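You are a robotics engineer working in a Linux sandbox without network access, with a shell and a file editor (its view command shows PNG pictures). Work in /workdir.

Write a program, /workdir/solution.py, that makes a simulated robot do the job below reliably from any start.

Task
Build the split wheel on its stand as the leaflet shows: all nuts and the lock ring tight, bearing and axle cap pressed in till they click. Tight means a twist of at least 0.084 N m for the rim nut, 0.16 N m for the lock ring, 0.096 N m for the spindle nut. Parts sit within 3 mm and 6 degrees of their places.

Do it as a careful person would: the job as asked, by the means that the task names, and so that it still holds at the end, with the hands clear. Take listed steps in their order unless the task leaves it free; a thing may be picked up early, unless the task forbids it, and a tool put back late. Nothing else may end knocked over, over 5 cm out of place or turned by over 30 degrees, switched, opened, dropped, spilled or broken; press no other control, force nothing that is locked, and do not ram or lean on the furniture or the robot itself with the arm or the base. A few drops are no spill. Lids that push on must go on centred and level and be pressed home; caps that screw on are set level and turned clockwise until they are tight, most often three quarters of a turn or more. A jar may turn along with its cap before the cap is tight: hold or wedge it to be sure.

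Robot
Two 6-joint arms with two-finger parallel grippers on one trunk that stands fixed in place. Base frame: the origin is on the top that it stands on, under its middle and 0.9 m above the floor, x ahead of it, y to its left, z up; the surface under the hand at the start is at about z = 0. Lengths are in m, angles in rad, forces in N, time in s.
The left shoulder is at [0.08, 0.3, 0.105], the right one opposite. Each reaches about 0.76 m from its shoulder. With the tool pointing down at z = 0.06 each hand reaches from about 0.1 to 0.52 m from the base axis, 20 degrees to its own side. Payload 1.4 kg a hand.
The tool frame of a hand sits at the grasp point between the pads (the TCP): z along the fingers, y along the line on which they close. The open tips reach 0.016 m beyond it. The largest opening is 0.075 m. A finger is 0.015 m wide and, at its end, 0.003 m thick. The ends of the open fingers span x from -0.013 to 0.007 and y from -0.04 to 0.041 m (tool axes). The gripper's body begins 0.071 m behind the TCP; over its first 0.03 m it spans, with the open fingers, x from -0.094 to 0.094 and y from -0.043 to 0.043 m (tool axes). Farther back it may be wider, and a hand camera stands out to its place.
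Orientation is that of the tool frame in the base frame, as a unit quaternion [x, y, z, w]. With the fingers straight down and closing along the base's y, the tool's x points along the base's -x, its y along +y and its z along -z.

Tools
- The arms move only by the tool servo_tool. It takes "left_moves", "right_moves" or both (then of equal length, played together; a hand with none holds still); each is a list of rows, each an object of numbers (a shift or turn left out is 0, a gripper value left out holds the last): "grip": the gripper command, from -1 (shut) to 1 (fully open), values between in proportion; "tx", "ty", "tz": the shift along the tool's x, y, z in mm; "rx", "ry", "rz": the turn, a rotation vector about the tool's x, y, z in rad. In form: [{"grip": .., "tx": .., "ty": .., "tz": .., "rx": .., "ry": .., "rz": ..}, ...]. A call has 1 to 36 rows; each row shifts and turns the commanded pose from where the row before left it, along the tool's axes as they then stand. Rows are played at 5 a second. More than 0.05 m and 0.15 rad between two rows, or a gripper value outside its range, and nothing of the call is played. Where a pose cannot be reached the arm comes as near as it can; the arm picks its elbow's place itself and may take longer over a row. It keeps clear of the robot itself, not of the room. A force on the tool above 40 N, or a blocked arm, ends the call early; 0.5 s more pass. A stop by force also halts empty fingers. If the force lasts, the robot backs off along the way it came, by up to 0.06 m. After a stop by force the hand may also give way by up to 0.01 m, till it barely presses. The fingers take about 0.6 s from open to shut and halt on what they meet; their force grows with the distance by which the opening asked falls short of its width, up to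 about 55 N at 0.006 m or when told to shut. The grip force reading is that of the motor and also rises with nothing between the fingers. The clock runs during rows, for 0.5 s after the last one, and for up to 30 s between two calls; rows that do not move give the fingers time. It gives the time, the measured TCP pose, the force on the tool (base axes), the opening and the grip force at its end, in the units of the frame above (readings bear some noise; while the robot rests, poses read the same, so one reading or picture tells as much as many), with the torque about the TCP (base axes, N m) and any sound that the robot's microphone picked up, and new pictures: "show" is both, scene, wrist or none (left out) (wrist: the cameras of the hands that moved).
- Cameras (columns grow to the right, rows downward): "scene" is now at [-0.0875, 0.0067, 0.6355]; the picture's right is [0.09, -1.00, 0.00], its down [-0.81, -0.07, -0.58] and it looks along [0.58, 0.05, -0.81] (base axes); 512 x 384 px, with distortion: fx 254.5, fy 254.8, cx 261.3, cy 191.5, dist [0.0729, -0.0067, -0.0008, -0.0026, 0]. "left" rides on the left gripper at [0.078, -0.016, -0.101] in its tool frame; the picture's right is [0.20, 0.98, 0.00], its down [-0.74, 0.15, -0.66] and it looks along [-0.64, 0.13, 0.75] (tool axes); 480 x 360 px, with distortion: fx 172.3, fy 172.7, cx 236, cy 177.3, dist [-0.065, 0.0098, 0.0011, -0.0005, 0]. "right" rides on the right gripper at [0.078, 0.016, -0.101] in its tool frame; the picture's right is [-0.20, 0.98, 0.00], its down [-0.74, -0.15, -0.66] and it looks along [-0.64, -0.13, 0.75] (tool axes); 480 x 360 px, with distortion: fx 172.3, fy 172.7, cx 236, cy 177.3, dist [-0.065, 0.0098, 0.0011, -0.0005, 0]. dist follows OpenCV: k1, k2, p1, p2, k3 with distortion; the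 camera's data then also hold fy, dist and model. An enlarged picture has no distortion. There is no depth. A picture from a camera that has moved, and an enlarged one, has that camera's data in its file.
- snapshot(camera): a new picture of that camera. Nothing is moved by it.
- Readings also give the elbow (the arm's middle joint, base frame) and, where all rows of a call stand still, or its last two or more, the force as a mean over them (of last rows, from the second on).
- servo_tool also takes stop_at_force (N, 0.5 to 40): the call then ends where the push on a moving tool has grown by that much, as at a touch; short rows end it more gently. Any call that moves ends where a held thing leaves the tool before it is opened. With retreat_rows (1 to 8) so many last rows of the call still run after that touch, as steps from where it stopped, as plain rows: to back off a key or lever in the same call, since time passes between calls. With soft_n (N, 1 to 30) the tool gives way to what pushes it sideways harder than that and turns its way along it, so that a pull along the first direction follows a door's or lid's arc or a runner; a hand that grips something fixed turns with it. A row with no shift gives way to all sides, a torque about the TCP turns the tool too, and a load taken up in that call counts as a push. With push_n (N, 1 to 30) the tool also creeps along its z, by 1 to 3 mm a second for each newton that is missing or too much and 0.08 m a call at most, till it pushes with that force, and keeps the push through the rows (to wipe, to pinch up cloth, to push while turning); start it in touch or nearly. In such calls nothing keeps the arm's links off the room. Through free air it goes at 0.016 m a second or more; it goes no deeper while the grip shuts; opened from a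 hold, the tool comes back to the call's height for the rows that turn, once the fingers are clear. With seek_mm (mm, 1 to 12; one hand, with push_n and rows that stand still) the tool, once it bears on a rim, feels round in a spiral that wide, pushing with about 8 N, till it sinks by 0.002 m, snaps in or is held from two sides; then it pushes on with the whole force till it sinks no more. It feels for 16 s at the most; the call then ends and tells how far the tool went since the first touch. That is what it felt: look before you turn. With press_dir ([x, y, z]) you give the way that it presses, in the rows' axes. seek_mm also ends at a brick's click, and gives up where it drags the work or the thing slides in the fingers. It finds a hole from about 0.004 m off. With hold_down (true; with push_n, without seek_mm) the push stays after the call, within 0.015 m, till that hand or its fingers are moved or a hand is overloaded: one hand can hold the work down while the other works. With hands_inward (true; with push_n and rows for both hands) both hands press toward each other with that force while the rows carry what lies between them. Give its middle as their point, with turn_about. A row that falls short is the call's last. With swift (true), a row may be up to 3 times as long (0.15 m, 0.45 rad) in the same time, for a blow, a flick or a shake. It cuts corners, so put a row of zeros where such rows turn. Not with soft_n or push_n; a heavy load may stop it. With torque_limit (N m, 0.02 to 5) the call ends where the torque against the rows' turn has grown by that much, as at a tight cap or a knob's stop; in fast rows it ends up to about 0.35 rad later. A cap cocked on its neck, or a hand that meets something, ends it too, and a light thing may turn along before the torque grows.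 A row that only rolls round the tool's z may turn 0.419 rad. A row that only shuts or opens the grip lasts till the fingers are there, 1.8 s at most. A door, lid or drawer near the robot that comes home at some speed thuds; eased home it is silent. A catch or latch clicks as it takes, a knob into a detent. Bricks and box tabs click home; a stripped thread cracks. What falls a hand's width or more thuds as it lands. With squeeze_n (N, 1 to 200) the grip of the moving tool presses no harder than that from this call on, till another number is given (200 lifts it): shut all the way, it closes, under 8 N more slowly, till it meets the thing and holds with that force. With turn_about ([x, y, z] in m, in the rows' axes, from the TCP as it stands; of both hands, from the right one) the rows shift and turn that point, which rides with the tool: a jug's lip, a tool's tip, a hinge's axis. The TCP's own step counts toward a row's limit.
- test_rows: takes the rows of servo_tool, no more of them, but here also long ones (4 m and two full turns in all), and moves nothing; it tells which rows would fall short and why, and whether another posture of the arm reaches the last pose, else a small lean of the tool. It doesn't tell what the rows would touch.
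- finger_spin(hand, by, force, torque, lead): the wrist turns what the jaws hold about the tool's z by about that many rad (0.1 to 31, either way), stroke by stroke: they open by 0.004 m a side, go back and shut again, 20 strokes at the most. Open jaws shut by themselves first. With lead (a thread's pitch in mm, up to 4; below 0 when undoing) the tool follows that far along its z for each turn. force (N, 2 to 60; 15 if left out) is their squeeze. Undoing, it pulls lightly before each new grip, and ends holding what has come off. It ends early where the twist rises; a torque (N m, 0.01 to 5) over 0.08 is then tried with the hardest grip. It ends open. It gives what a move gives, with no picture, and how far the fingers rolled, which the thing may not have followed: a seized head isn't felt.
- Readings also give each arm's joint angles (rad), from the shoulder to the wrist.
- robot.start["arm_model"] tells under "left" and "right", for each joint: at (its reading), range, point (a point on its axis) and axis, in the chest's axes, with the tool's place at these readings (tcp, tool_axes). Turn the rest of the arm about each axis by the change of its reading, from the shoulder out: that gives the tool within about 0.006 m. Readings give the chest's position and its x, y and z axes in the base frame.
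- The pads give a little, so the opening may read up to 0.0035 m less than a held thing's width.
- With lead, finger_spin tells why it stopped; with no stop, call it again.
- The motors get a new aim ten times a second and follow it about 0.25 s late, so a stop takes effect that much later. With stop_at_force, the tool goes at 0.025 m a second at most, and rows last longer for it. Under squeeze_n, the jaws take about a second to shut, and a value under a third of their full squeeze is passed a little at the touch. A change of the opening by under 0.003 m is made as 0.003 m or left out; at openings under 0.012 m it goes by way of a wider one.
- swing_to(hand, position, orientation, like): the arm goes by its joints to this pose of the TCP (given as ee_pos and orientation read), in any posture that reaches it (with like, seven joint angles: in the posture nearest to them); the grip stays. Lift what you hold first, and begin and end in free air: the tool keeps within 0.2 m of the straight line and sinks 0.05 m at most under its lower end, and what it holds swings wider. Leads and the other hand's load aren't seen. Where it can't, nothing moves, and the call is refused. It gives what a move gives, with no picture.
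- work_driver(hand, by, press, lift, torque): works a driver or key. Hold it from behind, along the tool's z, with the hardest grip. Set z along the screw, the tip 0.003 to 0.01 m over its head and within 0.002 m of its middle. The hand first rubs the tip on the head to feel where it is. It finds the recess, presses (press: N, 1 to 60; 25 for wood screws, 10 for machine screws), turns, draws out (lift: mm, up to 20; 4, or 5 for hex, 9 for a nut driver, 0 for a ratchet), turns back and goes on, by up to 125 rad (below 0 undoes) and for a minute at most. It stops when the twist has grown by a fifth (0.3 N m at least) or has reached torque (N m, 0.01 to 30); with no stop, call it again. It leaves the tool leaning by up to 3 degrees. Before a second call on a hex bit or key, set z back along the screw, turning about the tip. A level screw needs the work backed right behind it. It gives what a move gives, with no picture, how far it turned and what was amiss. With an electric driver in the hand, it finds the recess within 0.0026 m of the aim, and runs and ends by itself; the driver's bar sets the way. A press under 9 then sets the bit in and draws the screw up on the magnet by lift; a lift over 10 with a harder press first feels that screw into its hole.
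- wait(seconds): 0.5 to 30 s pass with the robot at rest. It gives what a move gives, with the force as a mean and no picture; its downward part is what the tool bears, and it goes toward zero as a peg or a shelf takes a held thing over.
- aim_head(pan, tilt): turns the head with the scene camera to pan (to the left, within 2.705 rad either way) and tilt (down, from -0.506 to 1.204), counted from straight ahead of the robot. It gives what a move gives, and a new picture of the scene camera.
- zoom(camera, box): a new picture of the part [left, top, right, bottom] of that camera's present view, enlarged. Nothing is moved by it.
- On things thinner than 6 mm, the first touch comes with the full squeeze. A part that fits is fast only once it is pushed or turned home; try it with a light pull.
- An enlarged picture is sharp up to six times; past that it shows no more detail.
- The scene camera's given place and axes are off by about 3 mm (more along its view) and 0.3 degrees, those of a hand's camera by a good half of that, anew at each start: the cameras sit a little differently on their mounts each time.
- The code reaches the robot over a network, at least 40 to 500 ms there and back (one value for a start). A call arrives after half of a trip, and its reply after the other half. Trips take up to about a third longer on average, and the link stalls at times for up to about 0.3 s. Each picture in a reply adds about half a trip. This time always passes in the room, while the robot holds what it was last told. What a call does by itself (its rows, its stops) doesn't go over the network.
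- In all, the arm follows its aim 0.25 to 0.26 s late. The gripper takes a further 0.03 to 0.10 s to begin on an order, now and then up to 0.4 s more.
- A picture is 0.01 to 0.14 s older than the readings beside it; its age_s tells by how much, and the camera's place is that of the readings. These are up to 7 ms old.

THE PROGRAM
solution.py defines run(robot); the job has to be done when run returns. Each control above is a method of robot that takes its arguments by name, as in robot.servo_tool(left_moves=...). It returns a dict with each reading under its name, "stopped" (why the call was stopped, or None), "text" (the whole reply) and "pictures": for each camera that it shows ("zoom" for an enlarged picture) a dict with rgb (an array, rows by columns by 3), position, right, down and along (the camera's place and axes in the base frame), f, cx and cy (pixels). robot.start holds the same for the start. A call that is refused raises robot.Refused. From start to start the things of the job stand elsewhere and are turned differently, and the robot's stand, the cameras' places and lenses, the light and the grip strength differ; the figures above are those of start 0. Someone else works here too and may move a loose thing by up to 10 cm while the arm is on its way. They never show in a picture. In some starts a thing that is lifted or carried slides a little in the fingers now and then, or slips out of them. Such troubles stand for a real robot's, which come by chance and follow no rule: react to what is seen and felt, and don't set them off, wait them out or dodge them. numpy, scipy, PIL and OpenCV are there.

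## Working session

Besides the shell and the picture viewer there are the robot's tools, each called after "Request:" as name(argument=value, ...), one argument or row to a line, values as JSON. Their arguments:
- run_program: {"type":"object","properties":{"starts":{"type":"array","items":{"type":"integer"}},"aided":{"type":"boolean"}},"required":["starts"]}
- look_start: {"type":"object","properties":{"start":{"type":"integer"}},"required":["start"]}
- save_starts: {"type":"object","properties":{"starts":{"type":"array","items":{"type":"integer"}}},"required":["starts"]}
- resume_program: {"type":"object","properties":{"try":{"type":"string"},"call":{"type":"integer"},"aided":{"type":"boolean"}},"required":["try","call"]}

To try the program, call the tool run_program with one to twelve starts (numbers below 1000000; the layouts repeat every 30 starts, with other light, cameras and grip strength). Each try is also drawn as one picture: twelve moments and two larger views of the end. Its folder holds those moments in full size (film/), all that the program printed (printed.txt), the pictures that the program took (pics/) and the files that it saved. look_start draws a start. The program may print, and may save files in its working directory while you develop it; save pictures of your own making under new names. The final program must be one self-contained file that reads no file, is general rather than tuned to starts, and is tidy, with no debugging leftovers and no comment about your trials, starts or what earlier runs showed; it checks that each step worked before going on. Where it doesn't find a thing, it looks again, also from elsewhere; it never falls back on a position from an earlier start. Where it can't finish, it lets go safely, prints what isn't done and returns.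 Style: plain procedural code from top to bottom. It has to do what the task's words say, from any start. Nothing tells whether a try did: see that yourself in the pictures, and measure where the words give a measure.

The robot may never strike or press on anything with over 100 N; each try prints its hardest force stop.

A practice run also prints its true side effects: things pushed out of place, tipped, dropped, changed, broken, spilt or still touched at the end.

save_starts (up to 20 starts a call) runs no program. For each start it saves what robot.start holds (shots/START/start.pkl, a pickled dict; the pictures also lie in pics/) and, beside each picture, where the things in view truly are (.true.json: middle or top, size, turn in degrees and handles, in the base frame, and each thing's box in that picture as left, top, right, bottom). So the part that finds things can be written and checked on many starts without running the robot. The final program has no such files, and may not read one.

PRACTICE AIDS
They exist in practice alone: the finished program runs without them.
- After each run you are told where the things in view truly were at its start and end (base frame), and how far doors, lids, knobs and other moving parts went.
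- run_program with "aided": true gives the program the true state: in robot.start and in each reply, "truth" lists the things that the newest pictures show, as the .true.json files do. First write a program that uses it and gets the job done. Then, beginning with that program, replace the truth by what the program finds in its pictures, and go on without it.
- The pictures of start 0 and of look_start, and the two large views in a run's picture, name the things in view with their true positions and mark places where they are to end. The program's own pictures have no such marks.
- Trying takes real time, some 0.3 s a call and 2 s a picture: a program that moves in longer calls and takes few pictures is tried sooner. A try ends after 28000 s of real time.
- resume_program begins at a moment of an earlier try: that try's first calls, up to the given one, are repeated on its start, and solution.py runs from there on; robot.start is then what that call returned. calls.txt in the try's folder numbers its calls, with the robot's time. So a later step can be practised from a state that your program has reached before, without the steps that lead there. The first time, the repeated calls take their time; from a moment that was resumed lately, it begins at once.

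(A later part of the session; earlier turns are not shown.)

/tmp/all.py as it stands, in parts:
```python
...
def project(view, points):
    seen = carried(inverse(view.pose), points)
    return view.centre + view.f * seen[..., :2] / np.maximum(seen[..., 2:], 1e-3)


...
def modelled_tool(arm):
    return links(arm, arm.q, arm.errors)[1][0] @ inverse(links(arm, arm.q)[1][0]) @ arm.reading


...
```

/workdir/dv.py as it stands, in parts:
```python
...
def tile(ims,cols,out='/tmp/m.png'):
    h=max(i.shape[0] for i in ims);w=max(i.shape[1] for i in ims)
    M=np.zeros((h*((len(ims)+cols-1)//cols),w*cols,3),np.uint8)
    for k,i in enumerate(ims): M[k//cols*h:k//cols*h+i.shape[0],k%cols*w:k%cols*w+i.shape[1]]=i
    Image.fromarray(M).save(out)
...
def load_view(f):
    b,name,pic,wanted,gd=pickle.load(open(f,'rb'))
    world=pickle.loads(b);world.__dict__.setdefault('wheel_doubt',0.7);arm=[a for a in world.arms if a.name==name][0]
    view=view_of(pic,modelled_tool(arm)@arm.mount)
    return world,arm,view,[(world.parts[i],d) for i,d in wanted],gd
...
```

```bash
cd /workdir && grep -h "wheel" runs/010_start4/log.txt | tail -4 | cut -c1-160; awk '$1>=19' runs/010_start2/log.txt | grep -E "PLAN|LINED|SINK|FEEL|RESULT|STROKE|CURVE|regrip|SCREWED|grip|release|STOPPED|FAILED|PRESS|PUSH|push_n" | cut -c1-420
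```

```text
 154  312.2 look m=0.88 n=803 dtool [-0.35 -0.35 -0.13 -0.02 0.04 0.00] wheel 10.9 | lock ring m=0.90 n=480 d [0.09 0.10 -0.02 0.28 -0.20 5.0] 0.7s
 156  314.8 look m=0.87 n=804 dtool [0.41 0.30 0.08 0.01 -0.04 -0.00] wheel 12.4 | lock ring m=0.90 n=481 d [0.02 0.06 -0.07 0.04 -0.05 10.4] 0.5s
 160  321.5 look m=0.83 n=793 dtool [0.39 0.64 0.05 -0.01 0.02 0.00] wheel 12.8 | lock ring m=0.90 n=469 d [-0.00 -0.01 0.23 0.27 -0.22 1.5] 0.4s
 162  323.8 look m=0.85 n=801 dtool [0.01 -0.05 0.10 -0.02 0.01 -0.00] wheel 14.7 | lock ring m=0.90 n=477 d [0.02 0.05 -0.02 0.10 -0.06 10.1] 0.6s
  19   23.0 PLAN spacer tube left 2.1448270124478297 16.0 0.7s
  28   38.4 grip [-0.83 0.88 0.21 -0.72 -0.18 -0.22] true [([238, -157, 57], 1, -88.0)] [238.9 -158.7 37.0]
  34   51.4 LINED spacer tube True calls 5 [0.75 0.10 0.90 -0.16 0.03 0.00]
  36   53.7 FEEL [-0.42 -0.38 -1.5 0.67 0.76 0.00]
  38   59.3 SINK spacer tube True to 75.5 [1.3 -1.1 68.8 -0.02 0.27 -0.00]
  40   63.0 at release [2.2 -1.5 17.7 -0.29 -0.52 -0.00]
  43   67.3 RESULT spacer tube True [-0.06 -0.18 0.85 0.43 -0.19 0.13] [([314, 92, 78], 0, -96.0)]
  43   67.3 PLAN hub bearing left 2.2156456370714968 10.0 0.5s
  56   87.7 grip [-2.6 0.30 -0.40 0.13 -1.4 -0.15] true [] [309.6 -20.3 28.7]
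  66  107.0 LINED hub bearing True calls 9 [0.42 0.87 -2.2 -0.04 0.27 0.00]
  68  109.5 SINK hub bearing True to 37.5 [0.50 0.06 34.2 -0.41 -0.07 -0.00]
  70  112.4 at release [0.06 0.08 9.5 -0.58 0.04 0.00]
  73  116.9 RESULT hub bearing True [-0.39 0.44 3.2 -0.35 -0.70 0.17] []
  73  116.9 PRESSPOSE 6.053979075393624 [0.32 0.09 0.12] [0.03 -0.02 -1.0]
  87  140.8   > servo_tool l 15 {'push_n': 10, 'press_dir': [0.006476538151479092, 0.014797863357497132, 0.9998695303356462]} F [0.50 -1.6 10.3] Tq [0.05 0.03 0.03] w 15.9 gf 0.0 z 122.5 q5,7 [1.3 0.14]  
  87  140.8 PUSHED 10 [-0.17 0.33 -1.1 -1.3 -1.5 0.09] t angles: [-0.997, -0.213, 0.0, 1.817, 1.395, 1.574, 0.002] | right_elbow: [0.041, -0.27, 0.3629] | left joints allow a turn about the tool's z of: [2.269, -1.92] | chest position: [-0.0002, 0.0001, 0.105] | chest axes: [[1.0, 0.0, 0.0001], [0.0, 1.0, 0.0], [-0.0001, 0.0, 1.0]] | head pan, tilt: [-0.002, 1.0]
  90  143.0 PRESSED [-0.48 0.46 2.6 -0.02 -0.20 0.06] [([314, 93, 102], 1, -90.0)]
  90  143.0 PRESSPOSE 6.0489183165328 [0.32 0.09 0.12] [0.02 -0.02 -1.0]
 107  174.2   > servo_tool l 15 {'push_n': 20, 'press_dir': [0.04442029773468904, 0.016798694240897777, 0.9988716839619407]} F [1.2 -0.80 19.4] Tq [-0.01 0.10 -0.01] w 15.9 gf 0.0 z 121.0 q5,7 [1.3 -0.09]  heard: snap
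 107  174.2 PUSHED 20 [-0.78 -0.09 -2.5 -2.3 -2.8 -0.06] -0.213, 0.0, 1.817, 1.395, 1.574, 0.002] | right_elbow: [0.041, -0.27, 0.3629] | left joints allow a turn about the tool's z of: [1.92, -2.269] | chest position: [-0.0002, 0.0001, 0.105] | chest axes: [[1.0, 0.0, 0.0002], [0.0, 1.0, 0.0001], [-0.0002, -0.0001, 1.0]] | head pan, tilt: [-0.002, 1.0] | heard: snap
 110  176.7 PRESSED [-0.78 0.49 2.2 -0.11 -0.04 0.04] []
 110  176.7 PRESSPOSE 6.043242690729807 [0.32 0.09 0.12] [0.03 -0.02 -1.0]
 126  206.3   > servo_tool l 15 {'push_n': 30, 'press_dir': [0.06998938083714305, 0.032379250137395, 0.9970221014253264]} F [-1.9 0.90 27.6] Tq [0.22 -0.09 0.06] w 15.9 gf 0.2 z 117.2 q5,7 [1.2 0.14]  
 126  206.3 PUSHED 30 [-2.2 1.7 -4.5 -3.2 -4.4 -0.06] s: [-0.997, -0.213, 0.0, 1.817, 1.395, 1.574, 0.002] | right_elbow: [0.041, -0.27, 0.3629] | left joints allow a turn about the tool's z of: [2.269, -1.92] | chest position: [-0.0002, 0.0001, 0.105] | chest axes: [[1.0, 0.0, 0.0003], [0.0, 1.0, 0.0001], [-0.0003, -0.0001, 1.0]] | head pan, tilt: [-0.002, 1.0]
 129  208.6 PRESSED [-0.59 0.18 0.50 0.95 3.1 0.02] [([314, 92, 101], 0, -91.0)]
 130  211.8 PLAN axle spacer left 2.3171784343260997 10.0 0.9s
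 143  233.0 grip [-0.32 0.08 -2.4 -0.67 -0.23 -0.25] true [] [301.7 -70.7 14.6]
 147  243.3 LINED axle spacer True calls 3 [0.36 -0.35 1.6 0.45 0.52 -0.00]
 149  246.1 FEEL [0.60 -0.49 -1.5 1.0 1.5 0.01]
 151  251.8 FEEL [0.44 -0.49 -1.5 0.58 -0.04 -0.00]
 153  257.8 SINK axle spacer True to 29.5 [0.61 0.43 24.0 -0.17 -1.5 -0.01]
 155  261.4 SINK axle spacer True to 1.5 [1.1 -0.37 -0.10 0.47 -0.64 0.00]
 155  261.4 at release [1.1 -0.37 -0.10 0.47 -0.64 0.00]
 158  267.3 RESULT axle spacer True [-0.30 0.22 0.73 -0.18 -0.37 -0.11] [([314, 93, 110], 0, -66.0)]
 158  267.3 PLAN wide washer left 1.3032898895827665 10.0 0.5s
 167  281.3 grip [0.46 0.25 -0.28 0.14 1.9 -0.49] true [([233, 174, 44], 0, -90.0)] [233.3 173.0 42.2]
 175  297.6 LINED wide washer True calls 7 [0.16 -0.04 0.47 -0.33 -0.05 -0.00]
 177  300.5 FEEL [1.1 -1.0 -1.5 1.1 1.2 0.01]
 179  306.3 FEEL [0.42 -0.50 -1.5 0.71 0.23 0.00]
 181  312.5 SINK wide washer True to 19.5 [1.3 -0.75 12.2 -0.79 -0.94 -0.01]
 183  315.1 SINK wide washer True to 1.5 [0.72 -0.47 0.33 -0.82 -0.91 -0.01]
 183  315.1 at release [0.72 -0.47 0.33 -0.82 -0.91 -0.01]
 186  321.5 RESULT wide washer True [0.89 0.21 1.4 1.2 2.4 0.00] [([316, 93, 118], 2, -89.0)]
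```

```bash
cd /workdir && awk '$1>=28 && $1<=40' runs/010_start2/log.txt | cut -c1-170;  awk '$1>=73 && $1<=90' runs/010_start2/log.txt | grep -v servo | cut -c1-170; python3 - <<'EOF'
exec(open('/workdir/dv.py').read())
fs=['010_start2/v0034','010_start2/v0036','010_start2/v0088','010_start2/v0129','010_start2/v0149','010_start2/v0186']
tile([np.array(Image.open(f'runs/{f}.jpg')) for f in fs],3)
EOF
```

```text
  28   38.4 look m=0.80 n=136 dtool [1.4 -0.22 -0.51 0.15 0.11 0.13] wheel -0.0 | held m=0.90 n=147 d [-0.56 0.88 -0.47 -0.70 -0.31 0.00] 0.2s
  28   38.4 grip [-0.83 0.88 0.21 -0.72 -0.18 -0.22] true [([238, -157, 57], 1, -88.0)] [238.9 -158.7 37.0]
  29   45.3   > servo_tool l 25  F [1.8 -2.6 1.6] Tq [0.01 0.05 0.05] w 15.1 gf 21.5 z 187.4 q5,7 [1.4 -0.11]  
  29   45.3 travel left [310.7 94.8 188.3] miss [0.80 2.7 -0.17 -0.32 -0.18 0.37]  0.5s
  30   45.3 look m=0.91 n=474 dtool [-0.73 -1.4 0.07 0.20 0.12 -0.24] wheel 0.1 | held m=0.81 n=144 d [0.05 0.02 0.04 -0.07 0.30 0.00] 0.2s
  31   48.3   > servo_tool l 8  F [0.40 -1.2 0.20] Tq [-0.01 0.02 0.02] w 15.1 gf 21.5 z 184.7 q5,7 [1.3 -0.12]  
  31   48.3 move [1.4 4.3 -2.7 -0.79 -0.45 0.00] miss [0.92 -1.2 -0.17 -0.19 -0.11 -0.55] lag [0.80 0.01 1.7] 
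  32   48.3 look m=0.93 n=494 dtool [0.06 0.06 0.30 -0.03 -0.11 -0.09] wheel 0.1 | held m=0.83 n=144 d [-0.02 -0.03 0.05 0.03 0.00 0.00] 0.2s
  33   51.4   > servo_tool l 8  F [-0.70 -0.70 0.60] Tq [0.02 -0.02 0.00] w 15.1 gf 21.3 z 185.1 q5,7 [1.3 -0.12]  
  33   51.4 move [0.82 -1.3 -0.44 -0.14 -0.02 -0.00] miss [-0.57 -0.27 -0.86 0.10 0.01 0.17] lag [0.22 -0.26 0.88] 
  34   51.4 look m=0.91 n=488 dtool [0.15 -0.01 0.06 -0.04 -0.07 0.03] wheel 0.1 | held m=0.83 n=145 d [0.01 -0.04 0.03 0.09 0.07 -0.00] 0.2s
  34   51.4 LINED spacer tube True calls 5 [0.75 0.10 0.90 -0.16 0.03 0.00]
  35   53.7   > servo_tool l 5  F [0.30 0.00 2.4] Tq [-0.02 0.02 -0.01] w 15.1 gf 21.3 z 179.0 q5,7 [1.3 -0.12]  
  35   53.7 move [-0.77 -0.23 -11.4 0.16 -0.03 -0.00] miss [0.28 -0.31 -5.4 0.67 0.64 0.14] lag [0.45 -0.64 -4.4] 
  36   53.7 look m=0.92 n=489 dtool [0.08 0.63 0.03 0.01 -0.02 0.10] wheel 0.0 | held m=0.78 n=144 d [-0.08 0.03 -0.01 -0.06 -0.08 0.00] 0.4s
  36   53.7 FEEL [-0.42 -0.38 -1.5 0.67 0.76 0.00]
  37   59.3   > servo_tool l 20  F [0.70 0.40 0.40] Tq [0.01 -0.03 0.02] w 15.1 gf 21.1 z 171.6 q5,7 [1.3 -0.12]  
  38   59.3 look m=0.94 n=482 dtool [0.50 0.40 -0.08 0.10 -0.02 0.11] wheel -0.0 | held m=0.79 n=146 d [0.01 -0.06 -0.11 0.04 -0.12 0.00] 0.3s
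  38   59.3 SINK spacer tube True to 75.5 [1.3 -1.1 68.8 -0.02 0.27 -0.00]
  38   59.3 CHECKPOINT spacer tube threaded
  39   63.0   > servo_tool l 11  F [0.80 -0.30 0.20] Tq [-0.02 0.04 0.00] w 15.0 gf 21.3 z 120.1 q5,7 [1.1 -0.12]  
  39   63.0 move [-1.5 1.1 -50.3 0.02 -0.27 0.00] miss [-2.2 0.93 1.0 0.37 0.35 0.13] lag [-1.9 0.70 2.0] 
  40   63.0 look m=0.95 n=364 dtool [-0.40 -0.35 0.11 -0.12 0.03 0.02] wheel -0.1 | held m=0.71 n=56 d [0.01 0.29 -0.06 -0.29 0.00 0.00] 0.2s
  40   63.0 at release [2.2 -1.5 17.7 -0.29 -0.52 -0.00]
  73  116.9 look m=0.88 n=762 dtool [-0.06 -0.67 -0.15 0.02 -0.05 0.01] wheel 0.1 | hub bearing m=0.82 n=223 d [-0.39 0.44 -0.77 -0.35 -0.70 -0.00] 0.4s
  73  116.9 RESULT hub bearing True [-0.39 0.44 3.2 -0.35 -0.70 0.17] []
  73  116.9 PRESSPOSE 6.053979075393624 [0.32 0.09 0.12] [0.03 -0.02 -1.0]
  74  119.7 move [0.00 0.00 8.0 0.00 0.00 0.00] miss [0.29 -0.72 0.38 -0.15 -0.06 -0.01] lag [0.30 -0.71 0.38] 
  75  122.2 travel left [315.9 90.9 166.2] miss [1.8 -0.21 -0.31 1.5 1.8 0.29]  0.6s
  76  122.2 look m=0.86 n=750 dtool [0.78 0.03 0.16 -0.26 -0.09 0.10] wheel 0.0 | hub bearing m=0.80 n=221 d [-0.16 -0.14 0.52 0.01 -0.65 0.01] 0.5s
  77  124.7 move [1.0 -0.24 -10.5 1.7 1.9 0.18] miss [0.01 -0.26 -0.73 0.28 -0.10 -0.34] lag [1.3 -0.08 -1.0] 
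  78  124.7 look m=0.87 n=686 dtool [-0.04 0.28 -0.55 0.16 -0.02 -0.10] wheel 0.1 | hub bearing m=0.82 n=233 d [-0.02 0.02 0.10 0.05 -0.22 0.00] 0.4s
  79  124.7 look m=0.87 n=685 dtool [0.03 0.01 -0.00 -0.00 0.00 -0.01] wheel 0.1 | hub bearing m=0.84 n=233 d [-0.00 0.03 0.05 0.11 -0.09 0.00] 0.4s
  80  128.4 move [0.03 -0.55 -29.5 0.13 -0.08 -0.23] miss [-0.76 -0.87 2.2 -0.19 -0.35 -0.24] lag [0.56 -0.90 1.1] 
  81  128.4 look m=0.81 n=516 dtool [-0.21 0.06 0.21 0.06 0.02 0.04] wheel 0.0 | hub bearing m=0.76 n=187 d [0.06 -0.05 -0.61 0.13 0.73 0.00] 0.2s
  82  131.6 move [-0.55 -0.94 2.0 -0.25 -0.37 -0.28] miss [-0.89 0.76 0.11 -0.28 0.46 0.18] lag [-0.37 -0.19 1.2] 
  83  131.6 look m=0.85 n=519 dtool [-0.64 -0.44 0.13 -0.03 0.02 -0.05] wheel 0.1 | hub bearing m=0.84 n=196 d [-0.03 0.00 -0.11 -0.04 0.35 0.00] 0.4s
  84  134.8 move [-0.25 1.2 -0.01 -0.25 0.45 0.23] miss [1.0 0.76 -0.16 -0.02 -0.09 -0.11] lag [0.63 0.55 1.0] 
  85  134.8 look m=0.82 n=516 dtool [0.35 -0.02 0.02 -0.03 -0.03 0.02] wheel 0.1 | hub bearing m=0.76 n=188 d [-0.03 -0.03 0.04 -0.10 0.17 0.00] 0.4s
  85  134.8 CHECKPOINT press
  86  137.1 move [0.68 0.78 -6.2 0.00 -0.06 -0.14] miss [1.6 0.22 -2.0 -0.00 -0.06 -0.14] lag [1.2 -0.00 -0.75] 
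  87  140.8 PUSHED 10 [-0.17 0.33 -1.1 -1.3 -1.5 0.09] t angles: [-0.997, -0.213, 0.0, 1.817, 1.395, 1.574, 0.002] | right_elbow: [0.041, -0.27, 0.3629] | left joints all
  88  140.8 look m=0.87 n=451 dtool [-0.20 0.32 0.71 -0.09 -0.04 -0.05] wheel 0.1 | hub bearing m=0.88 n=152 d [0.08 0.15 -1.2 -0.06 0.26 0.00] 0.3s
  89  143.0 move [0.00 0.00 10.0 0.00 0.00 0.00] miss [-0.09 0.44 9.1 -0.37 -0.50 0.14] lag [-0.00 0.53 9.0] 
  90  143.0 look m=0.87 n=452 dtool [0.15 0.28 -0.60 0.08 0.08 0.10] wheel 0.0 | hub bearing m=0.82 n=157 d [0.02 0.04 0.55 0.23 -0.04 -0.00] 0.5s
  90  143.0 PRESSED [-0.48 0.46 2.6 -0.02 -0.20 0.06] [([314, 93, 102], 1, -90.0)]
  90  143.0 PRESSPOSE 6.0489183165328 [0.32 0.09 0.12] [0.02 -0.02 -1.0]
```

View /tmp/m.png

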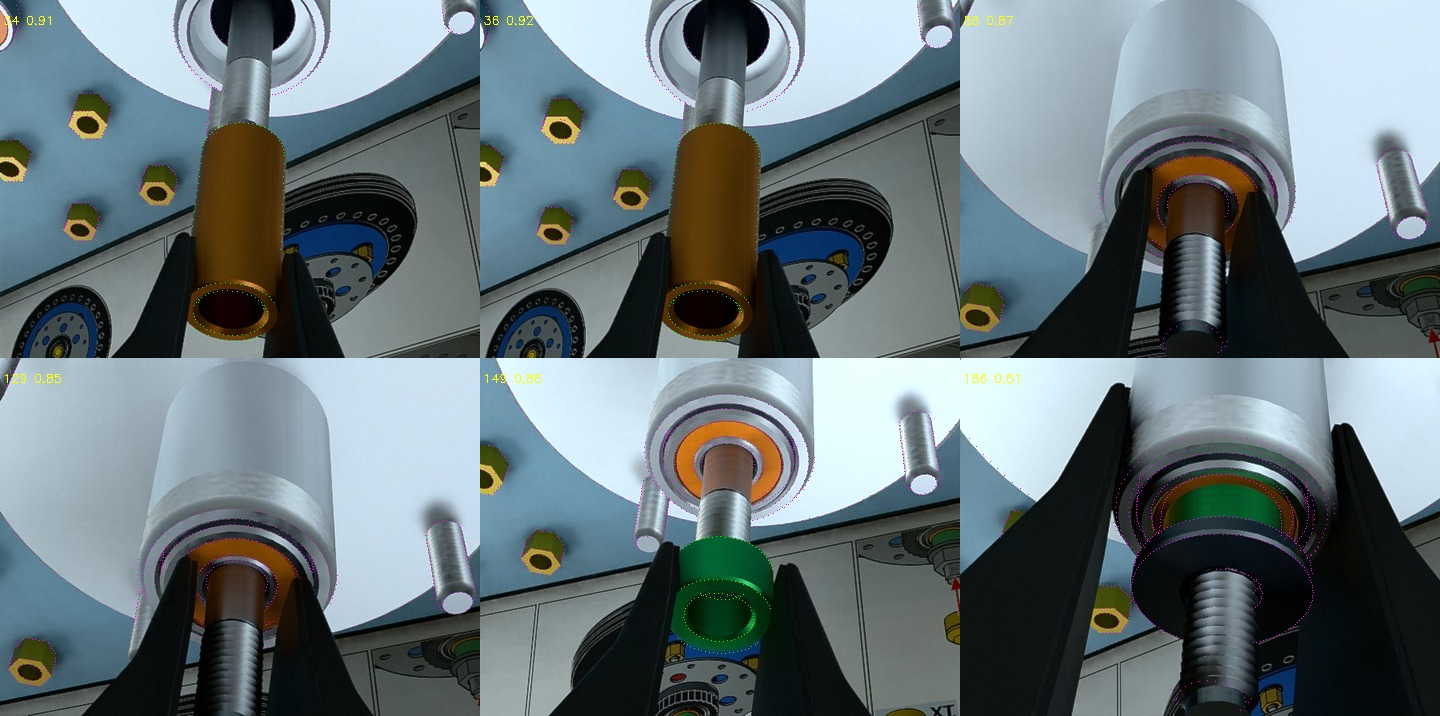

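```bash
cd /workdir && F='PLAN|LINED|SINK|FEEL|RESULT|STROKE|SCREWED|grip |release|stopped|FAILED|PRESSED|heard|MOVED'; echo == 5; awk '$1>=19' runs/010_start5/log.txt | grep -E "$F" | sed 's/{.push_n[^}]*}//' | cut -c1-150;  awk '$1>=128' runs/010_start5/log.txt | cut -c1-200 | head -14; echo == 7;  awk '$1>=19' runs/010_start7/log.txt | grep -E "$F" | sed 's/{.push_n[^}]*}//' | cut -c1-190
```

```text
== 5
  19   22.3 PLAN tyre left 1.5886994281559668 10.0 1.5s
  28   37.9 grip [-0.10 0.25 -0.67 -0.05 -0.26 -0.21] true [([316, 298, 53], 2, -91.0)] [315.4 297.7 34.8]
  32   48.0 LINED tyre True calls 3 [-0.66 -0.96 -1.1 0.33 0.14 -0.00]
  37   55.9 LINED tyre True calls 5 [-0.61 0.27 0.34 -0.20 -0.37 0.00]
  39   58.5 SINK tyre True to 29.5 [0.61 0.05 27.2 -0.06 -0.10 -0.00]
  41   61.0 at release [0.26 0.09 16.7 -0.18 -0.09 -0.00]
  44   66.6 RESULT tyre True [0.05 0.11 -0.63 -0.54 -0.67 0.01] [([314, 93, 47], 0, -121.0)]
  44   66.6 PLAN outer rim left 2.1599578357172025 28.0 0.4s
  53   83.8 grip [0.38 0.06 -0.03 0.10 -0.35 -0.12] true [([348, -171, 31], 2, -90.0)] [347.8 -171.8 21.7]
  57   96.4 LINED outer rim True calls 3 [-1.4 0.17 -0.98 0.08 -0.15 0.46]
  60  100.4 LINED outer rim True calls 3 [-0.32 -0.13 2.1 -0.07 -0.21 -0.40]
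  62  103.0 SINK outer rim True to 42.3 [0.36 0.09 37.4 -0.24 -0.02 0.11]
  65  106.8 LINED outer rim True calls 3 [0.50 0.11 1.4 -0.31 -0.25 0.11]
  67  109.5 SINK outer rim True to 20.4 [0.19 0.06 17.1 -0.28 -0.30 -0.04]
  69  112.4 SINK outer rim True to 1.5 [-0.02 0.42 -0.57 -0.63 -0.08 -0.13]
  69  112.4 at release [-0.02 0.42 -0.57 -0.63 -0.08 -0.13]
  72  118.0 RESULT outer rim True [-0.00 0.34 -0.97 -0.03 0.43 0.25] [([313, 93, 69], 0, -90.0)]
  72  118.0 PLAN disc spacer left 2.0743912471772794 10.0 0.5s
  81  134.2 grip [0.08 0.22 -0.32 -0.07 -1.6 0.05] true [([244, -9, 34], 1, -90.0)] [244.0 -9.0 30.5]
  85  147.2 LINED disc spacer True calls 3 [-1.5 -0.05 -0.18 0.33 -0.37 -0.00]
  92  159.9 LINED disc spacer True calls 7 [-1.1 0.20 0.43 0.27 -0.10 -0.00]
  94  162.8 SINK disc spacer True to 23.3 [0.74 0.69 19.0 1.1 0.65 0.01]
  96  166.9 SINK disc spacer True to 1.5 [0.26 0.73 0.25 -1.2 -0.82 0.01]
  96  166.9 at release [0.26 0.73 0.25 -1.2 -0.82 0.01]
  99  172.1 RESULT disc spacer True [0.52 0.40 -1.0 -0.67 -0.04 0.19] [([314, 93, 82], 0, -15.0)]
  99  172.1 PLAN brake rotor left 2.5751520178813427 35.0 0.3s
 108  187.5 grip [0.38 0.11 -0.88 -0.24 0.13 -0.17] true [([259, -274, 38], 2, -89.0)] [257.8 -275.6 35.3]
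 112  200.3 LINED brake rotor True calls 3 [-1.2 0.40 -0.74 0.01 0.02 -0.00]
 119  214.5 LINED brake rotor True calls 7 [0.16 -1.2 1.3 0.24 -0.12 0.00]
 121  217.6 SINK brake rotor True to 15.3 [-0.32 0.16 11.0 0.01 0.27 -0.00]
 123  221.5 SINK brake rotor True to 1.5 [0.62 0.14 -0.24 -0.26 0.02 0.00]
 123  221.5 at release [0.62 0.14 -0.24 -0.26 0.02 0.00]
 126  227.2 RESULT brake rotor True [0.10 -0.06 -0.96 0.02 0.23 -0.01] [([314, 92, 91], 0, -45.0)]
 126  227.2 PLAN lock ring left 2.067263456123994 0.0 0.5s
 134  243.4   > servo_tool l 7  F [-1.1 1.8 -0.60] Tq [-0.03 0.02 0.01] w 21.7 gf 0.0 z 49.8 q5,7 [1.3 0.02] stopped in row 6 (left hand): the held th
 135  243.4 PICK FAILED
    log('PICK FAILED');assert arm.held is None
 128  234.0 look m=0.79 n=560 dtool [0.09 -0.04 -0.49 0.10 0.04 0.01] wheel 0.1 | lock ring m=0.80 n=558 d [-1.1 0.09 0.15 0.00 0.00 -6.0] 0.5s
 129  236.5   > servo_tool l 5  F [1.0 -0.70 -0.10] Tq [0.03 0.01 0.01] w 61.2 gf 0.0 z 37.6 q5,7 [1.3 0.04]  
 129  236.5 move [-0.53 -0.67 -16.6 -0.18 0.14 -0.12] miss [-0.50 -0.37 1.4 -0.23 0.04 -0.05] lag [0.19 -1.2 -1.8] 
 130  236.5 look m=0.83 n=566 dtool [-0.03 0.17 0.08 -0.02 -0.04 0.00] wheel 0.1 | lock ring m=0.83 n=566 d [-0.05 -0.16 0.09 0.00 0.00 -0.07] 0.4s
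 131  238.8   > servo_tool l 4  F [-1.2 0.20 0.20] Tq [0.02 -0.01 0.00] w 61.2 gf 0.1 z 30.1 q5,7 [1.2 0.03]  
 131  238.8 move [-0.52 -0.70 -6.6 -0.21 0.08 -0.06] miss [0.65 0.18 0.93 0.37 -0.27 0.30] lag [0.83 -1.0 -0.88] 
 132  238.8 look m=0.82 n=568 dtool [0.00 -0.21 0.03 0.02 0.00 0.00] wheel 0.1 | lock ring m=0.82 n=568 d [-0.03 0.10 0.07 0.00 0.00 0.01] 0.4s
 133  241.2   > servo_tool l 1 {'squeeze_n': 30} F [-0.40 -0.60 0.10] Tq [0.02 0.01 -0.02] w 46.2 gf 28.4 z 30.0 q5,7 [1.2 0.03]  
 134  243.4   > servo_tool l 7  F [-1.1 1.8 -0.60] Tq [-0.03 0.02 0.01] w 21.7 gf 0.0 z 49.8 q5,7 [1.3 0.02] stopped in row 6 (left hand): the held thing left the tool; the commanded pose is now the m
 134  243.4 move [0.00 0.00 27.0 0.00 0.00 0.00] miss [-0.73 -0.58 7.2 -0.29 -0.24 0.05] lag [0.00 0.00 0.00] STOPPED
 135  243.4 look m=0.92 n=39 dtool [-0.62 -0.38 -0.09 -0.05 0.02 -0.06] wheel 0.1 | held m=0.32 n=465 d [3.0 -2.0 0.49 2.2 -0.54 -3.8] 0.4s
 135  243.4 look m=0.92 n=39 dtool [-0.62 -0.38 -0.09 -0.05 0.02 -0.06] wheel 0.1 | held m=0.39 n=468 d [0.60 -3.3 13.8 2.6 -3.6 -11.1] 0.4s
 135  243.4 PICK FAILED
 135  243.4 Traceback (most recent call last):
== 7
  19   25.6 PLAN axle cap left 3.641838867866891 35.0 0.2s
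  30   44.4 grip [-1.1 0.34 -0.39 0.25 0.62 -0.06] true [] [403.2 186.5 35.6]
  36   57.7 LINED axle cap True calls 5 [0.95 0.33 -0.11 -0.19 -0.16 -0.00]
  38   60.4 SINK axle cap True to 7.5 [1.6 -1.1 6.7 -0.80 -0.59 -0.00]
  40   62.9 FEEL [-2.2 1.6 -1.5 0.80 0.92 -0.00]
  42   68.6 FEEL [-1.8 1.7 -1.5 0.42 0.37 0.00]
  44   74.3 SINK axle cap False to 1.5 [2.0 -1.7 2.4 -0.65 -0.62 -0.00]
  44   74.3 at release [2.0 -1.7 2.4 -0.65 -0.62 -0.00]
  47   78.7 RESULT axle cap True [0.30 -0.21 3.1 0.73 0.72 -0.00] []
  63  107.6 PRESSED [0.89 -0.74 3.1 -0.81 -1.1 -45.0] []
  74  129.3   > servo_tool l 15  F [-1.8 1.3 19.5] Tq [0.07 0.09 0.00] w 0.0 gf 0.0 z 157.9 q5,7 [1.2 -0.04]  heard: snap
  74  129.3 PUSHED 20 [-1.7 0.99 -2.9 -3.0 -3.9 0.03] , -0.211, 0.0, 1.819, 1.388, 1.576, 0.009] | right_elbow: [0.0408, -0.2698, 0.3631] | left joints allow a turn about the tool's z of: [2
  77  131.8 PRESSED [1.1 -0.79 1.4 -0.15 -1.3 -45.2] []
  98  169.5 PRESSED [-0.17 -0.04 -2.0 0.15 -1.4 -44.2] []
  99  171.9 PLAN disc spacer left 1.7543380124039145 10.0 0.5s
 101  177.0 PICK FAILED
 104  181.7 MOVED disc spacer [0.26 0.00 0.03] {'name': 'disc spacer', 'centre': [0.262, 0.003, 0.031], 'size': [0.045, 0.045, 0.008], 'yaw': -56.0, 'tilt': 90, 'foot_top_z': [0.0, 0.062]}
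```

```bash
cd /workdir && awk '$1>=95' runs/010_start7/log.txt | sed 's/{.push_n[^}]*}//' | cut -c1-200 | head -22; awk '$1>=19' runs/010_start6/log.txt | grep -E 'PLAN|LINED|SINK|FEEL|RESULT|grip |release|stopped|FAILED' | tail -34 | cut -c1-150; python3 - <<'EOF'
exec(open('/workdir/dv.py').read())
fs=['010_start7/v0101','010_start7/v0098','010_start7/v0044','010_start5/v0135','010_start0/v0028','010_start6/v0179']
tile([np.array(Image.open(f'runs/{f}.jpg')) for f in fs],3)
EOF
```

```text
  95  166.8   > servo_tool l 15  F [-4.2 2.8 28.6] Tq [0.06 0.05 0.03] w 0.0 gf 0.1 z 152.1 q5,7 [1.1 -0.04]  
  95  166.8 PUSHED 30 [-2.4 1.6 -7.2 -4.6 -5.3 -0.03] les: [-0.993, -0.211, 0.0, 1.819, 1.388, 1.576, 0.009] | right_elbow: [0.0408, -0.2698, 0.3631] | left joints allow a turn about the tool's z of: 
  96  166.8 look m=0.41 n=573 dtool [1.3 -0.70 1.3 -0.12 -0.28 0.09] wheel 0.3 | axle cap m=0.87 n=148 d [0.01 0.11 -5.1 0.28 -0.26 0.00] 0.5s
  97  169.5   > servo_tool l 4  F [-4.3 3.0 22.7] Tq [0.06 0.06 0.04] w 0.0 gf 0.1 z 154.1 q5,7 [1.2 -0.04]  
  97  169.5 move [0.00 0.00 10.0 0.00 0.00 0.00] miss [-1.1 0.93 8.0 -0.18 -0.17 -0.01] lag [-1.0 1.1 8.0] 
  98  169.5 look m=0.40 n=630 dtool [-0.16 0.22 -0.08 0.10 -0.09 0.10] wheel 1.1 | axle cap m=0.77 n=146 d [0.16 -0.01 2.8 0.08 -0.39 0.00] 0.4s
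  98  169.5 PRESSED [-0.17 -0.04 -2.0 0.15 -1.4 -44.2] []
  99  171.9   > servo_tool l 3  F [-4.0 2.8 22.2] Tq [0.05 0.06 -0.01] w 0.0 gf 0.0 z 155.0 q5,7 [1.2 -0.04]  
  99  171.9 move [0.00 0.00 12.0 0.00 0.00 0.00] miss [-0.24 0.16 11.1 -0.61 -1.0 -0.06] lag [-0.12 0.28 11.1] 
  99  171.9 CHECKPOINT disc spacer
  99  171.9 PLAN disc spacer left 1.7543380124039145 10.0 0.5s
 100  177.0   > servo_tool l 16  F [-1.3 -0.40 18.1] Tq [0.36 -0.47 0.05] w 58.3 gf 0.1 z 27.9 q5,7 [0.92 0.04]  
 100  177.0 travel left [242.9 -8.0 49.2] miss [5.5 -4.9 23.4 -2.2 -3.3 -0.24]  0.5s
 101  177.0 look m=0.14 n=481 dtool [-0.80 -1.1 0.25 -0.11 0.06 -0.06] wheel 0.2 | disc spacer m=0.11 n=437 d [6.7 -0.11 0.07 0.00 0.00 0.00] 0.5s
 101  177.0 PICK FAILED
 102  179.1   > servo_tool l 1  F [-1.4 0.00 16.5] Tq [0.30 -0.36 0.03] w 58.6 gf 0.0 z 28.0 q5,7 [0.92 0.04]  
 103  181.7   > servo_tool l 9  F [-1.3 2.3 -0.80] Tq [-0.02 0.00 -0.01] w 58.6 gf 0.0 z 44.6 q5,7 [1.1 0.02]  
 103  181.7 move [0.00 0.00 70.1 0.00 0.00 0.00] miss [6.3 -7.8 53.9 -4.3 -5.5 0.08] lag [6.8 -7.1 53.6] 
 104  181.7 MOVED disc spacer [0.26 0.00 0.03] {'name': 'disc spacer', 'centre': [0.262, 0.003, 0.031], 'size': [0.045, 0.045, 0.008], 'yaw': -56.0, 'tilt': 90, 'foot_top_z': [0.0, 0.062]}
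 104  181.7 Traceback (most recent call last):
  File "solution.py", line 1329, in run
    for job in JOBS.get(S,[]): carry(world,*job)
  58   89.6 LINED outer rim True calls 3 [-0.32 -0.61 0.54 0.25 0.07 -0.07]
  61   93.6 LINED outer rim True calls 3 [0.74 0.33 0.12 -0.17 -0.14 -0.09]
  63   96.2 SINK outer rim True to 42.3 [0.28 0.02 38.4 -0.48 -0.15 -0.29]
  66   99.5 LINED outer rim True calls 3 [0.35 -0.11 2.4 -0.37 -0.47 -0.03]
  68  101.9 SINK outer rim True to 20.4 [0.19 0.14 16.5 0.10 -0.13 0.26]
  70  105.2 SINK outer rim True to 1.5 [0.39 0.29 -0.36 -0.65 -0.08 -0.10]
  70  105.2 at release [0.39 0.29 -0.36 -0.65 -0.08 -0.10]
  73  110.5 RESULT outer rim True [0.13 0.10 -1.0 -0.02 0.29 0.51] [([314, 93, 69], 0, -90.0)]
  73  110.5 PLAN rim washer left 1.012484143912133 0.0 1.0s
  82  127.1 grip [-2.2 0.26 -0.13 0.34 -0.69 -0.18] true [([270, 423, 43], 1, -91.0)] [270.3 422.8 40.5]
  90  145.4 LINED rim washer True calls 7 [-0.32 0.51 -0.60 0.74 0.34 0.00]
  92  148.0 SINK rim washer True to 11.4 [0.39 -0.36 9.7 -0.34 -0.11 0.00]
  94  150.2 at release [0.42 -0.47 9.7 -0.56 -0.34 0.00]
  97  153.9 RESULT rim washer False [0.03 -0.03 0.00 0.00 0.00 -0.04] [([340, 139, 69], 180, -116.0)]
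  97  153.9 PLAN rim washer left 1.3561199818629364 0.0 0.8s
 103  165.6 PICK FAILED
 106  169.6 PLAN rim washer left 1.356192228192666 0.0 0.8s
 115  180.3 grip [0.27 -0.09 -0.89 0.55 0.99 -0.13] true [([340, 139, 69], 180, -116.0), ([313, 421, 41], 0, -90.0)] [312.9 421.3 40.1]
 121  194.5 LINED rim washer True calls 5 [-0.29 -0.80 0.26 0.11 -0.43 -0.00]
 123  197.2 SINK rim washer True to 11.4 [1.2 0.41 7.2 0.16 -0.15 0.00]
 125  199.1 at release [0.89 0.36 4.0 -0.08 0.18 0.00]
 128  203.2 RESULT rim washer True [-0.43 -0.41 -0.73 0.31 -0.21 0.32] [([340, 139, 69], 180, -116.0), ([278, 127, 69], 0, -75.0)]
 128  203.2 PLAN rim washer left 1.114738003196178 0.0 0.8s
 141  224.4 grip [0.36 0.07 -0.71 0.46 0.87 -0.18] true [([340, 139, 69], 180, -116.0), ([278, 127, 69], 0, -75.0), ([352, 422, 42], 1, -87.0)] [352.1
 149  244.5 LINED rim washer True calls 7 [-0.71 0.47 0.71 0.25 0.15 0.00]
 151  247.5 SINK rim washer True to 11.4 [1.1 -0.68 6.8 -0.85 -0.24 0.00]
 153  249.4 at release [1.2 -0.94 4.7 -0.91 -0.47 0.00]
 156  253.4 RESULT rim washer True [0.35 -0.01 0.73 0.09 -0.02 0.20] [([340, 139, 69], 180, -116.0), ([278, 127, 69], 0, -75.0), ([278, 57, 69], 0, -1
 156  253.4 PLAN rim washer left 1.1497864221990477 0.0 0.8s
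 165  269.7 grip [0.42 0.03 -0.16 0.15 0.53 0.17] true [([340, 139, 69], 180, -116.0), ([278, 127, 69], 0, -75.0), ([278, 57, 69], 0, -162.0), ([392, 
 172  287.3 LINED rim washer True calls 5 [0.04 0.63 -0.38 0.49 0.34 0.00]
 174  289.5 SINK rim washer True to 11.4 [-0.06 0.82 10.4 -0.18 -0.23 0.00]
 176  291.3 at release [0.05 0.86 10.3 -0.33 -0.58 0.00]
 179  294.9 RESULT rim washer False [0.08 0.08 -0.00 0.00 0.00 0.13] [([340, 139, 69], 180, -116.0), ([278, 127, 69], 0, -75.0), ([278, 57, 69], 0, -1
```

View /tmp/m.png

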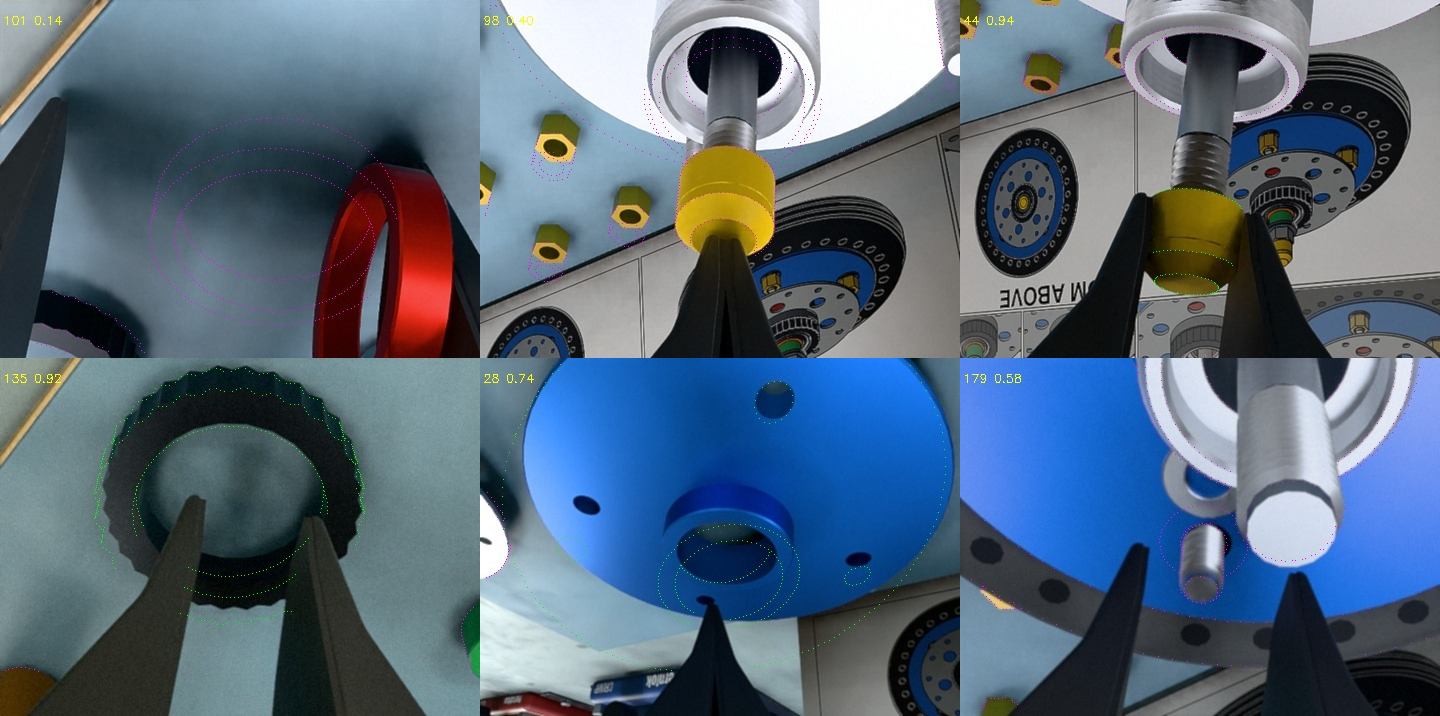

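```bash
cd /workdir && awk '$1>=163 && $1<=179' runs/010_start6/log.txt | grep -E "look|servo" | cut -c1-170; awk '$1>=98 && $1<=103' runs/010_start6/log.txt | cut -c1-170; python3 - <<'EOF'
exec(open('/workdir/dv.py').read())
fs=['v0165','v0168','v0172','v0174','v0176','v0094']
def crop(f):
    im=np.array(Image.open(f'runs/010_start6/{f}.jpg'))
    world,arm,view,wanted,gd=load_view(f'runs/010_start6/{f}.pkl')
    u,v=project(view,(modelled_tool(arm)@arm.grip)[None,:3,3])[0].astype(int)
    u=np.clip(u,100,380);v=np.clip(v,75,285)
    return cv2.resize(im[v-75:v+75,u-100:u+100],None,fx=2.4,fy=2.4,interpolation=cv2.INTER_CUBIC)
tile([crop(f) for f in fs],3)
EOF
```

```text
 163  267.7   > servo_tool l 1 {'squeeze_n': 25} F [-0.30 -0.90 -0.10] Tq [0.02 -0.01 -0.01] w 16.0 gf 21.5 z 31.0 q5,7 [1.0 -0.02]  
 164  269.7   > servo_tool l 7  F [0.00 -0.30 0.00] Tq [-0.06 -0.01 0.01] w 16.0 gf 21.8 z 53.8 q5,7 [1.1 -0.02]  
 165  269.7 look m=0.00 n=0 dtool [0.13 -0.01 -0.22 -0.02 0.01 0.00] wheel -0.0 | held m=0.68 n=136 d [0.26 0.03 0.14 0.12 0.66 0.00] 0.1s
 165  269.7 look m=0.00 n=0 dtool [0.13 -0.01 -0.22 -0.02 0.01 0.00] wheel -0.0 | held m=0.67 n=133 d [0.14 0.05 0.32 0.37 0.67 0.01] 0.1s
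 166  278.5   > servo_tool l 36  F [-2.7 3.4 -2.3] Tq [-0.03 -0.03 -0.02] w 16.0 gf 21.8 z 146.0 q5,7 [1.5 0.01]  
 167  280.5   > servo_tool l 7  F [0.50 -0.20 -0.30] Tq [0.00 -0.02 -0.03] w 16.0 gf 21.1 z 106.3 q5,7 [1.4 0.01]  
 168  280.5 look m=0.70 n=303 dtool [0.33 0.91 -0.30 0.08 0.10 0.15] wheel 0.1 | held m=0.48 n=133 d [-0.55 -0.12 -0.12 -0.02 0.48 0.00] 0.4s
 168  280.5 look m=0.69 n=304 dtool [0.33 0.91 -0.30 0.08 0.10 0.15] wheel 0.1 | held m=0.61 n=129 d [-2.1 0.31 2.2 -0.70 2.0 0.01] 0.3s
 169  283.9   > servo_tool l 8  F [2.2 -2.4 0.60] Tq [0.00 0.03 0.01] w 16.0 gf 21.4 z 99.9 q5,7 [1.3 0.01]  
 170  283.9 look m=0.61 n=311 dtool [-1.1 -1.0 -0.08 0.12 0.08 -0.12] wheel 0.1 | held m=0.63 n=129 d [-0.03 -0.03 -0.14 0.10 -0.60 0.00] 0.5s
 170  283.9 look m=0.60 n=309 dtool [-1.1 -1.0 -0.08 0.12 0.08 -0.12] wheel 0.1 | held m=0.66 n=122 d [-0.45 0.20 1.0 -2.9 0.02 0.06] 0.3s
 171  287.3   > servo_tool l 9  F [-0.30 0.50 -0.30] Tq [-0.01 -0.01 -0.02] w 16.0 gf 21.4 z 102.6 q5,7 [1.3 0.00]  
 172  287.3 look m=0.57 n=314 dtool [0.01 -0.09 0.19 -0.12 0.02 0.06] wheel 0.2 | held m=0.72 n=130 d [0.16 0.06 0.24 -0.12 0.84 0.00] 0.3s
 173  289.5   > servo_tool l 5  F [-2.5 1.8 -0.10] Tq [-0.02 -0.01 0.02] w 16.0 gf 21.4 z 95.6 q5,7 [1.2 -0.00]  
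 174  289.5 look m=0.62 n=324 dtool [0.21 -0.00 0.49 -0.05 -0.05 -0.05] wheel 0.1 | held m=0.71 n=106 d [-0.01 0.02 0.01 -0.20 -0.06 -0.00] 0.3s
 175  291.3   > servo_tool l 3  F [-0.40 -0.60 3.0] Tq [0.03 -0.01 -0.01] w 16.0 gf 21.4 z 95.4 q5,7 [1.2 -0.00]  
 176  291.3 look m=0.65 n=325 dtool [0.31 0.47 0.16 0.08 0.02 0.06] wheel -0.1 | held m=0.75 n=106 d [-0.02 0.01 0.01 -0.20 -0.13 -0.00] 0.5s
 177  293.2   > servo_tool l 3  F [0.90 -1.2 0.10] Tq [0.03 0.00 0.01] w 23.8 gf 0.0 z 93.4 q5,7 [1.2 -0.00]  
 178  294.9   > servo_tool l 5  F [-0.60 0.10 0.00] Tq [0.00 -0.01 -0.01] w 23.8 gf 0.0 z 104.0 q5,7 [1.3 -0.00]  
 179  294.9 look m=0.58 n=399 dtool [-0.16 -0.44 -0.43 -0.07 -0.01 -0.04] wheel 0.0 | rim washer m=0.38 n=73 d [-0.07 0.09 -2.5 -0.09 -0.18 -0.00] 0.4s
  98  161.8   > servo_tool l 25  F [-0.20 -0.40 0.00] Tq [0.02 0.03 0.02] w 30.9 gf 0.1 z 55.5 q5,7 [1.0 -0.10]  
  98  161.8 travel left [312.0 422.0 53.5] miss [-0.68 0.29 -1.5 -0.35 0.05 -0.06]  0.8s
  99  161.8 look m=0.52 n=244 dtool [0.47 -0.54 0.01 -0.03 -0.01 -0.02] wheel -0.0 | rim washer m=0.55 n=152 d [0.21 -0.06 0.04 0.00 0.00 0.00] 0.2s
 100  163.8   > servo_tool l 5  F [0.00 0.60 1.0] Tq [0.01 0.01 0.02] w 30.9 gf 0.1 z 40.5 q5,7 [0.96 -0.11]  
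 100  163.8 move [-0.94 0.77 -15.5 -0.32 0.07 -0.04] miss [0.19 -0.89 -0.47 0.01 0.38 -0.19] lag [-0.61 -0.57 -2.1] 
 101  163.8 look m=0.53 n=239 dtool [-0.32 -0.05 0.08 0.03 -0.01 -0.00] wheel -0.0 | rim washer m=0.54 n=165 d [0.03 -0.03 -0.04 0.00 0.00 0.00] 0.2s
 102  165.6   > servo_tool l 4  F [-0.30 0.50 -0.40] Tq [-0.02 0.04 -0.04] w 30.9 gf 0.1 z 30.8 q5,7 [0.93 -0.11]  
 102  165.6 move [0.54 -0.87 -8.6 -0.02 0.39 -0.19] miss [-0.01 -0.03 1.0 -0.08 -0.07 0.07] lag [-0.58 -0.65 -1.0] 
 103  165.6 look m=0.51 n=229 dtool [-1.2 0.84 -0.17 0.03 0.03 0.04] wheel -0.0 | rim washer m=0.47 n=173 d [-0.40 0.05 -0.20 0.00 0.00 0.00] 0.2s
 103  165.6 PICK FAILED
```

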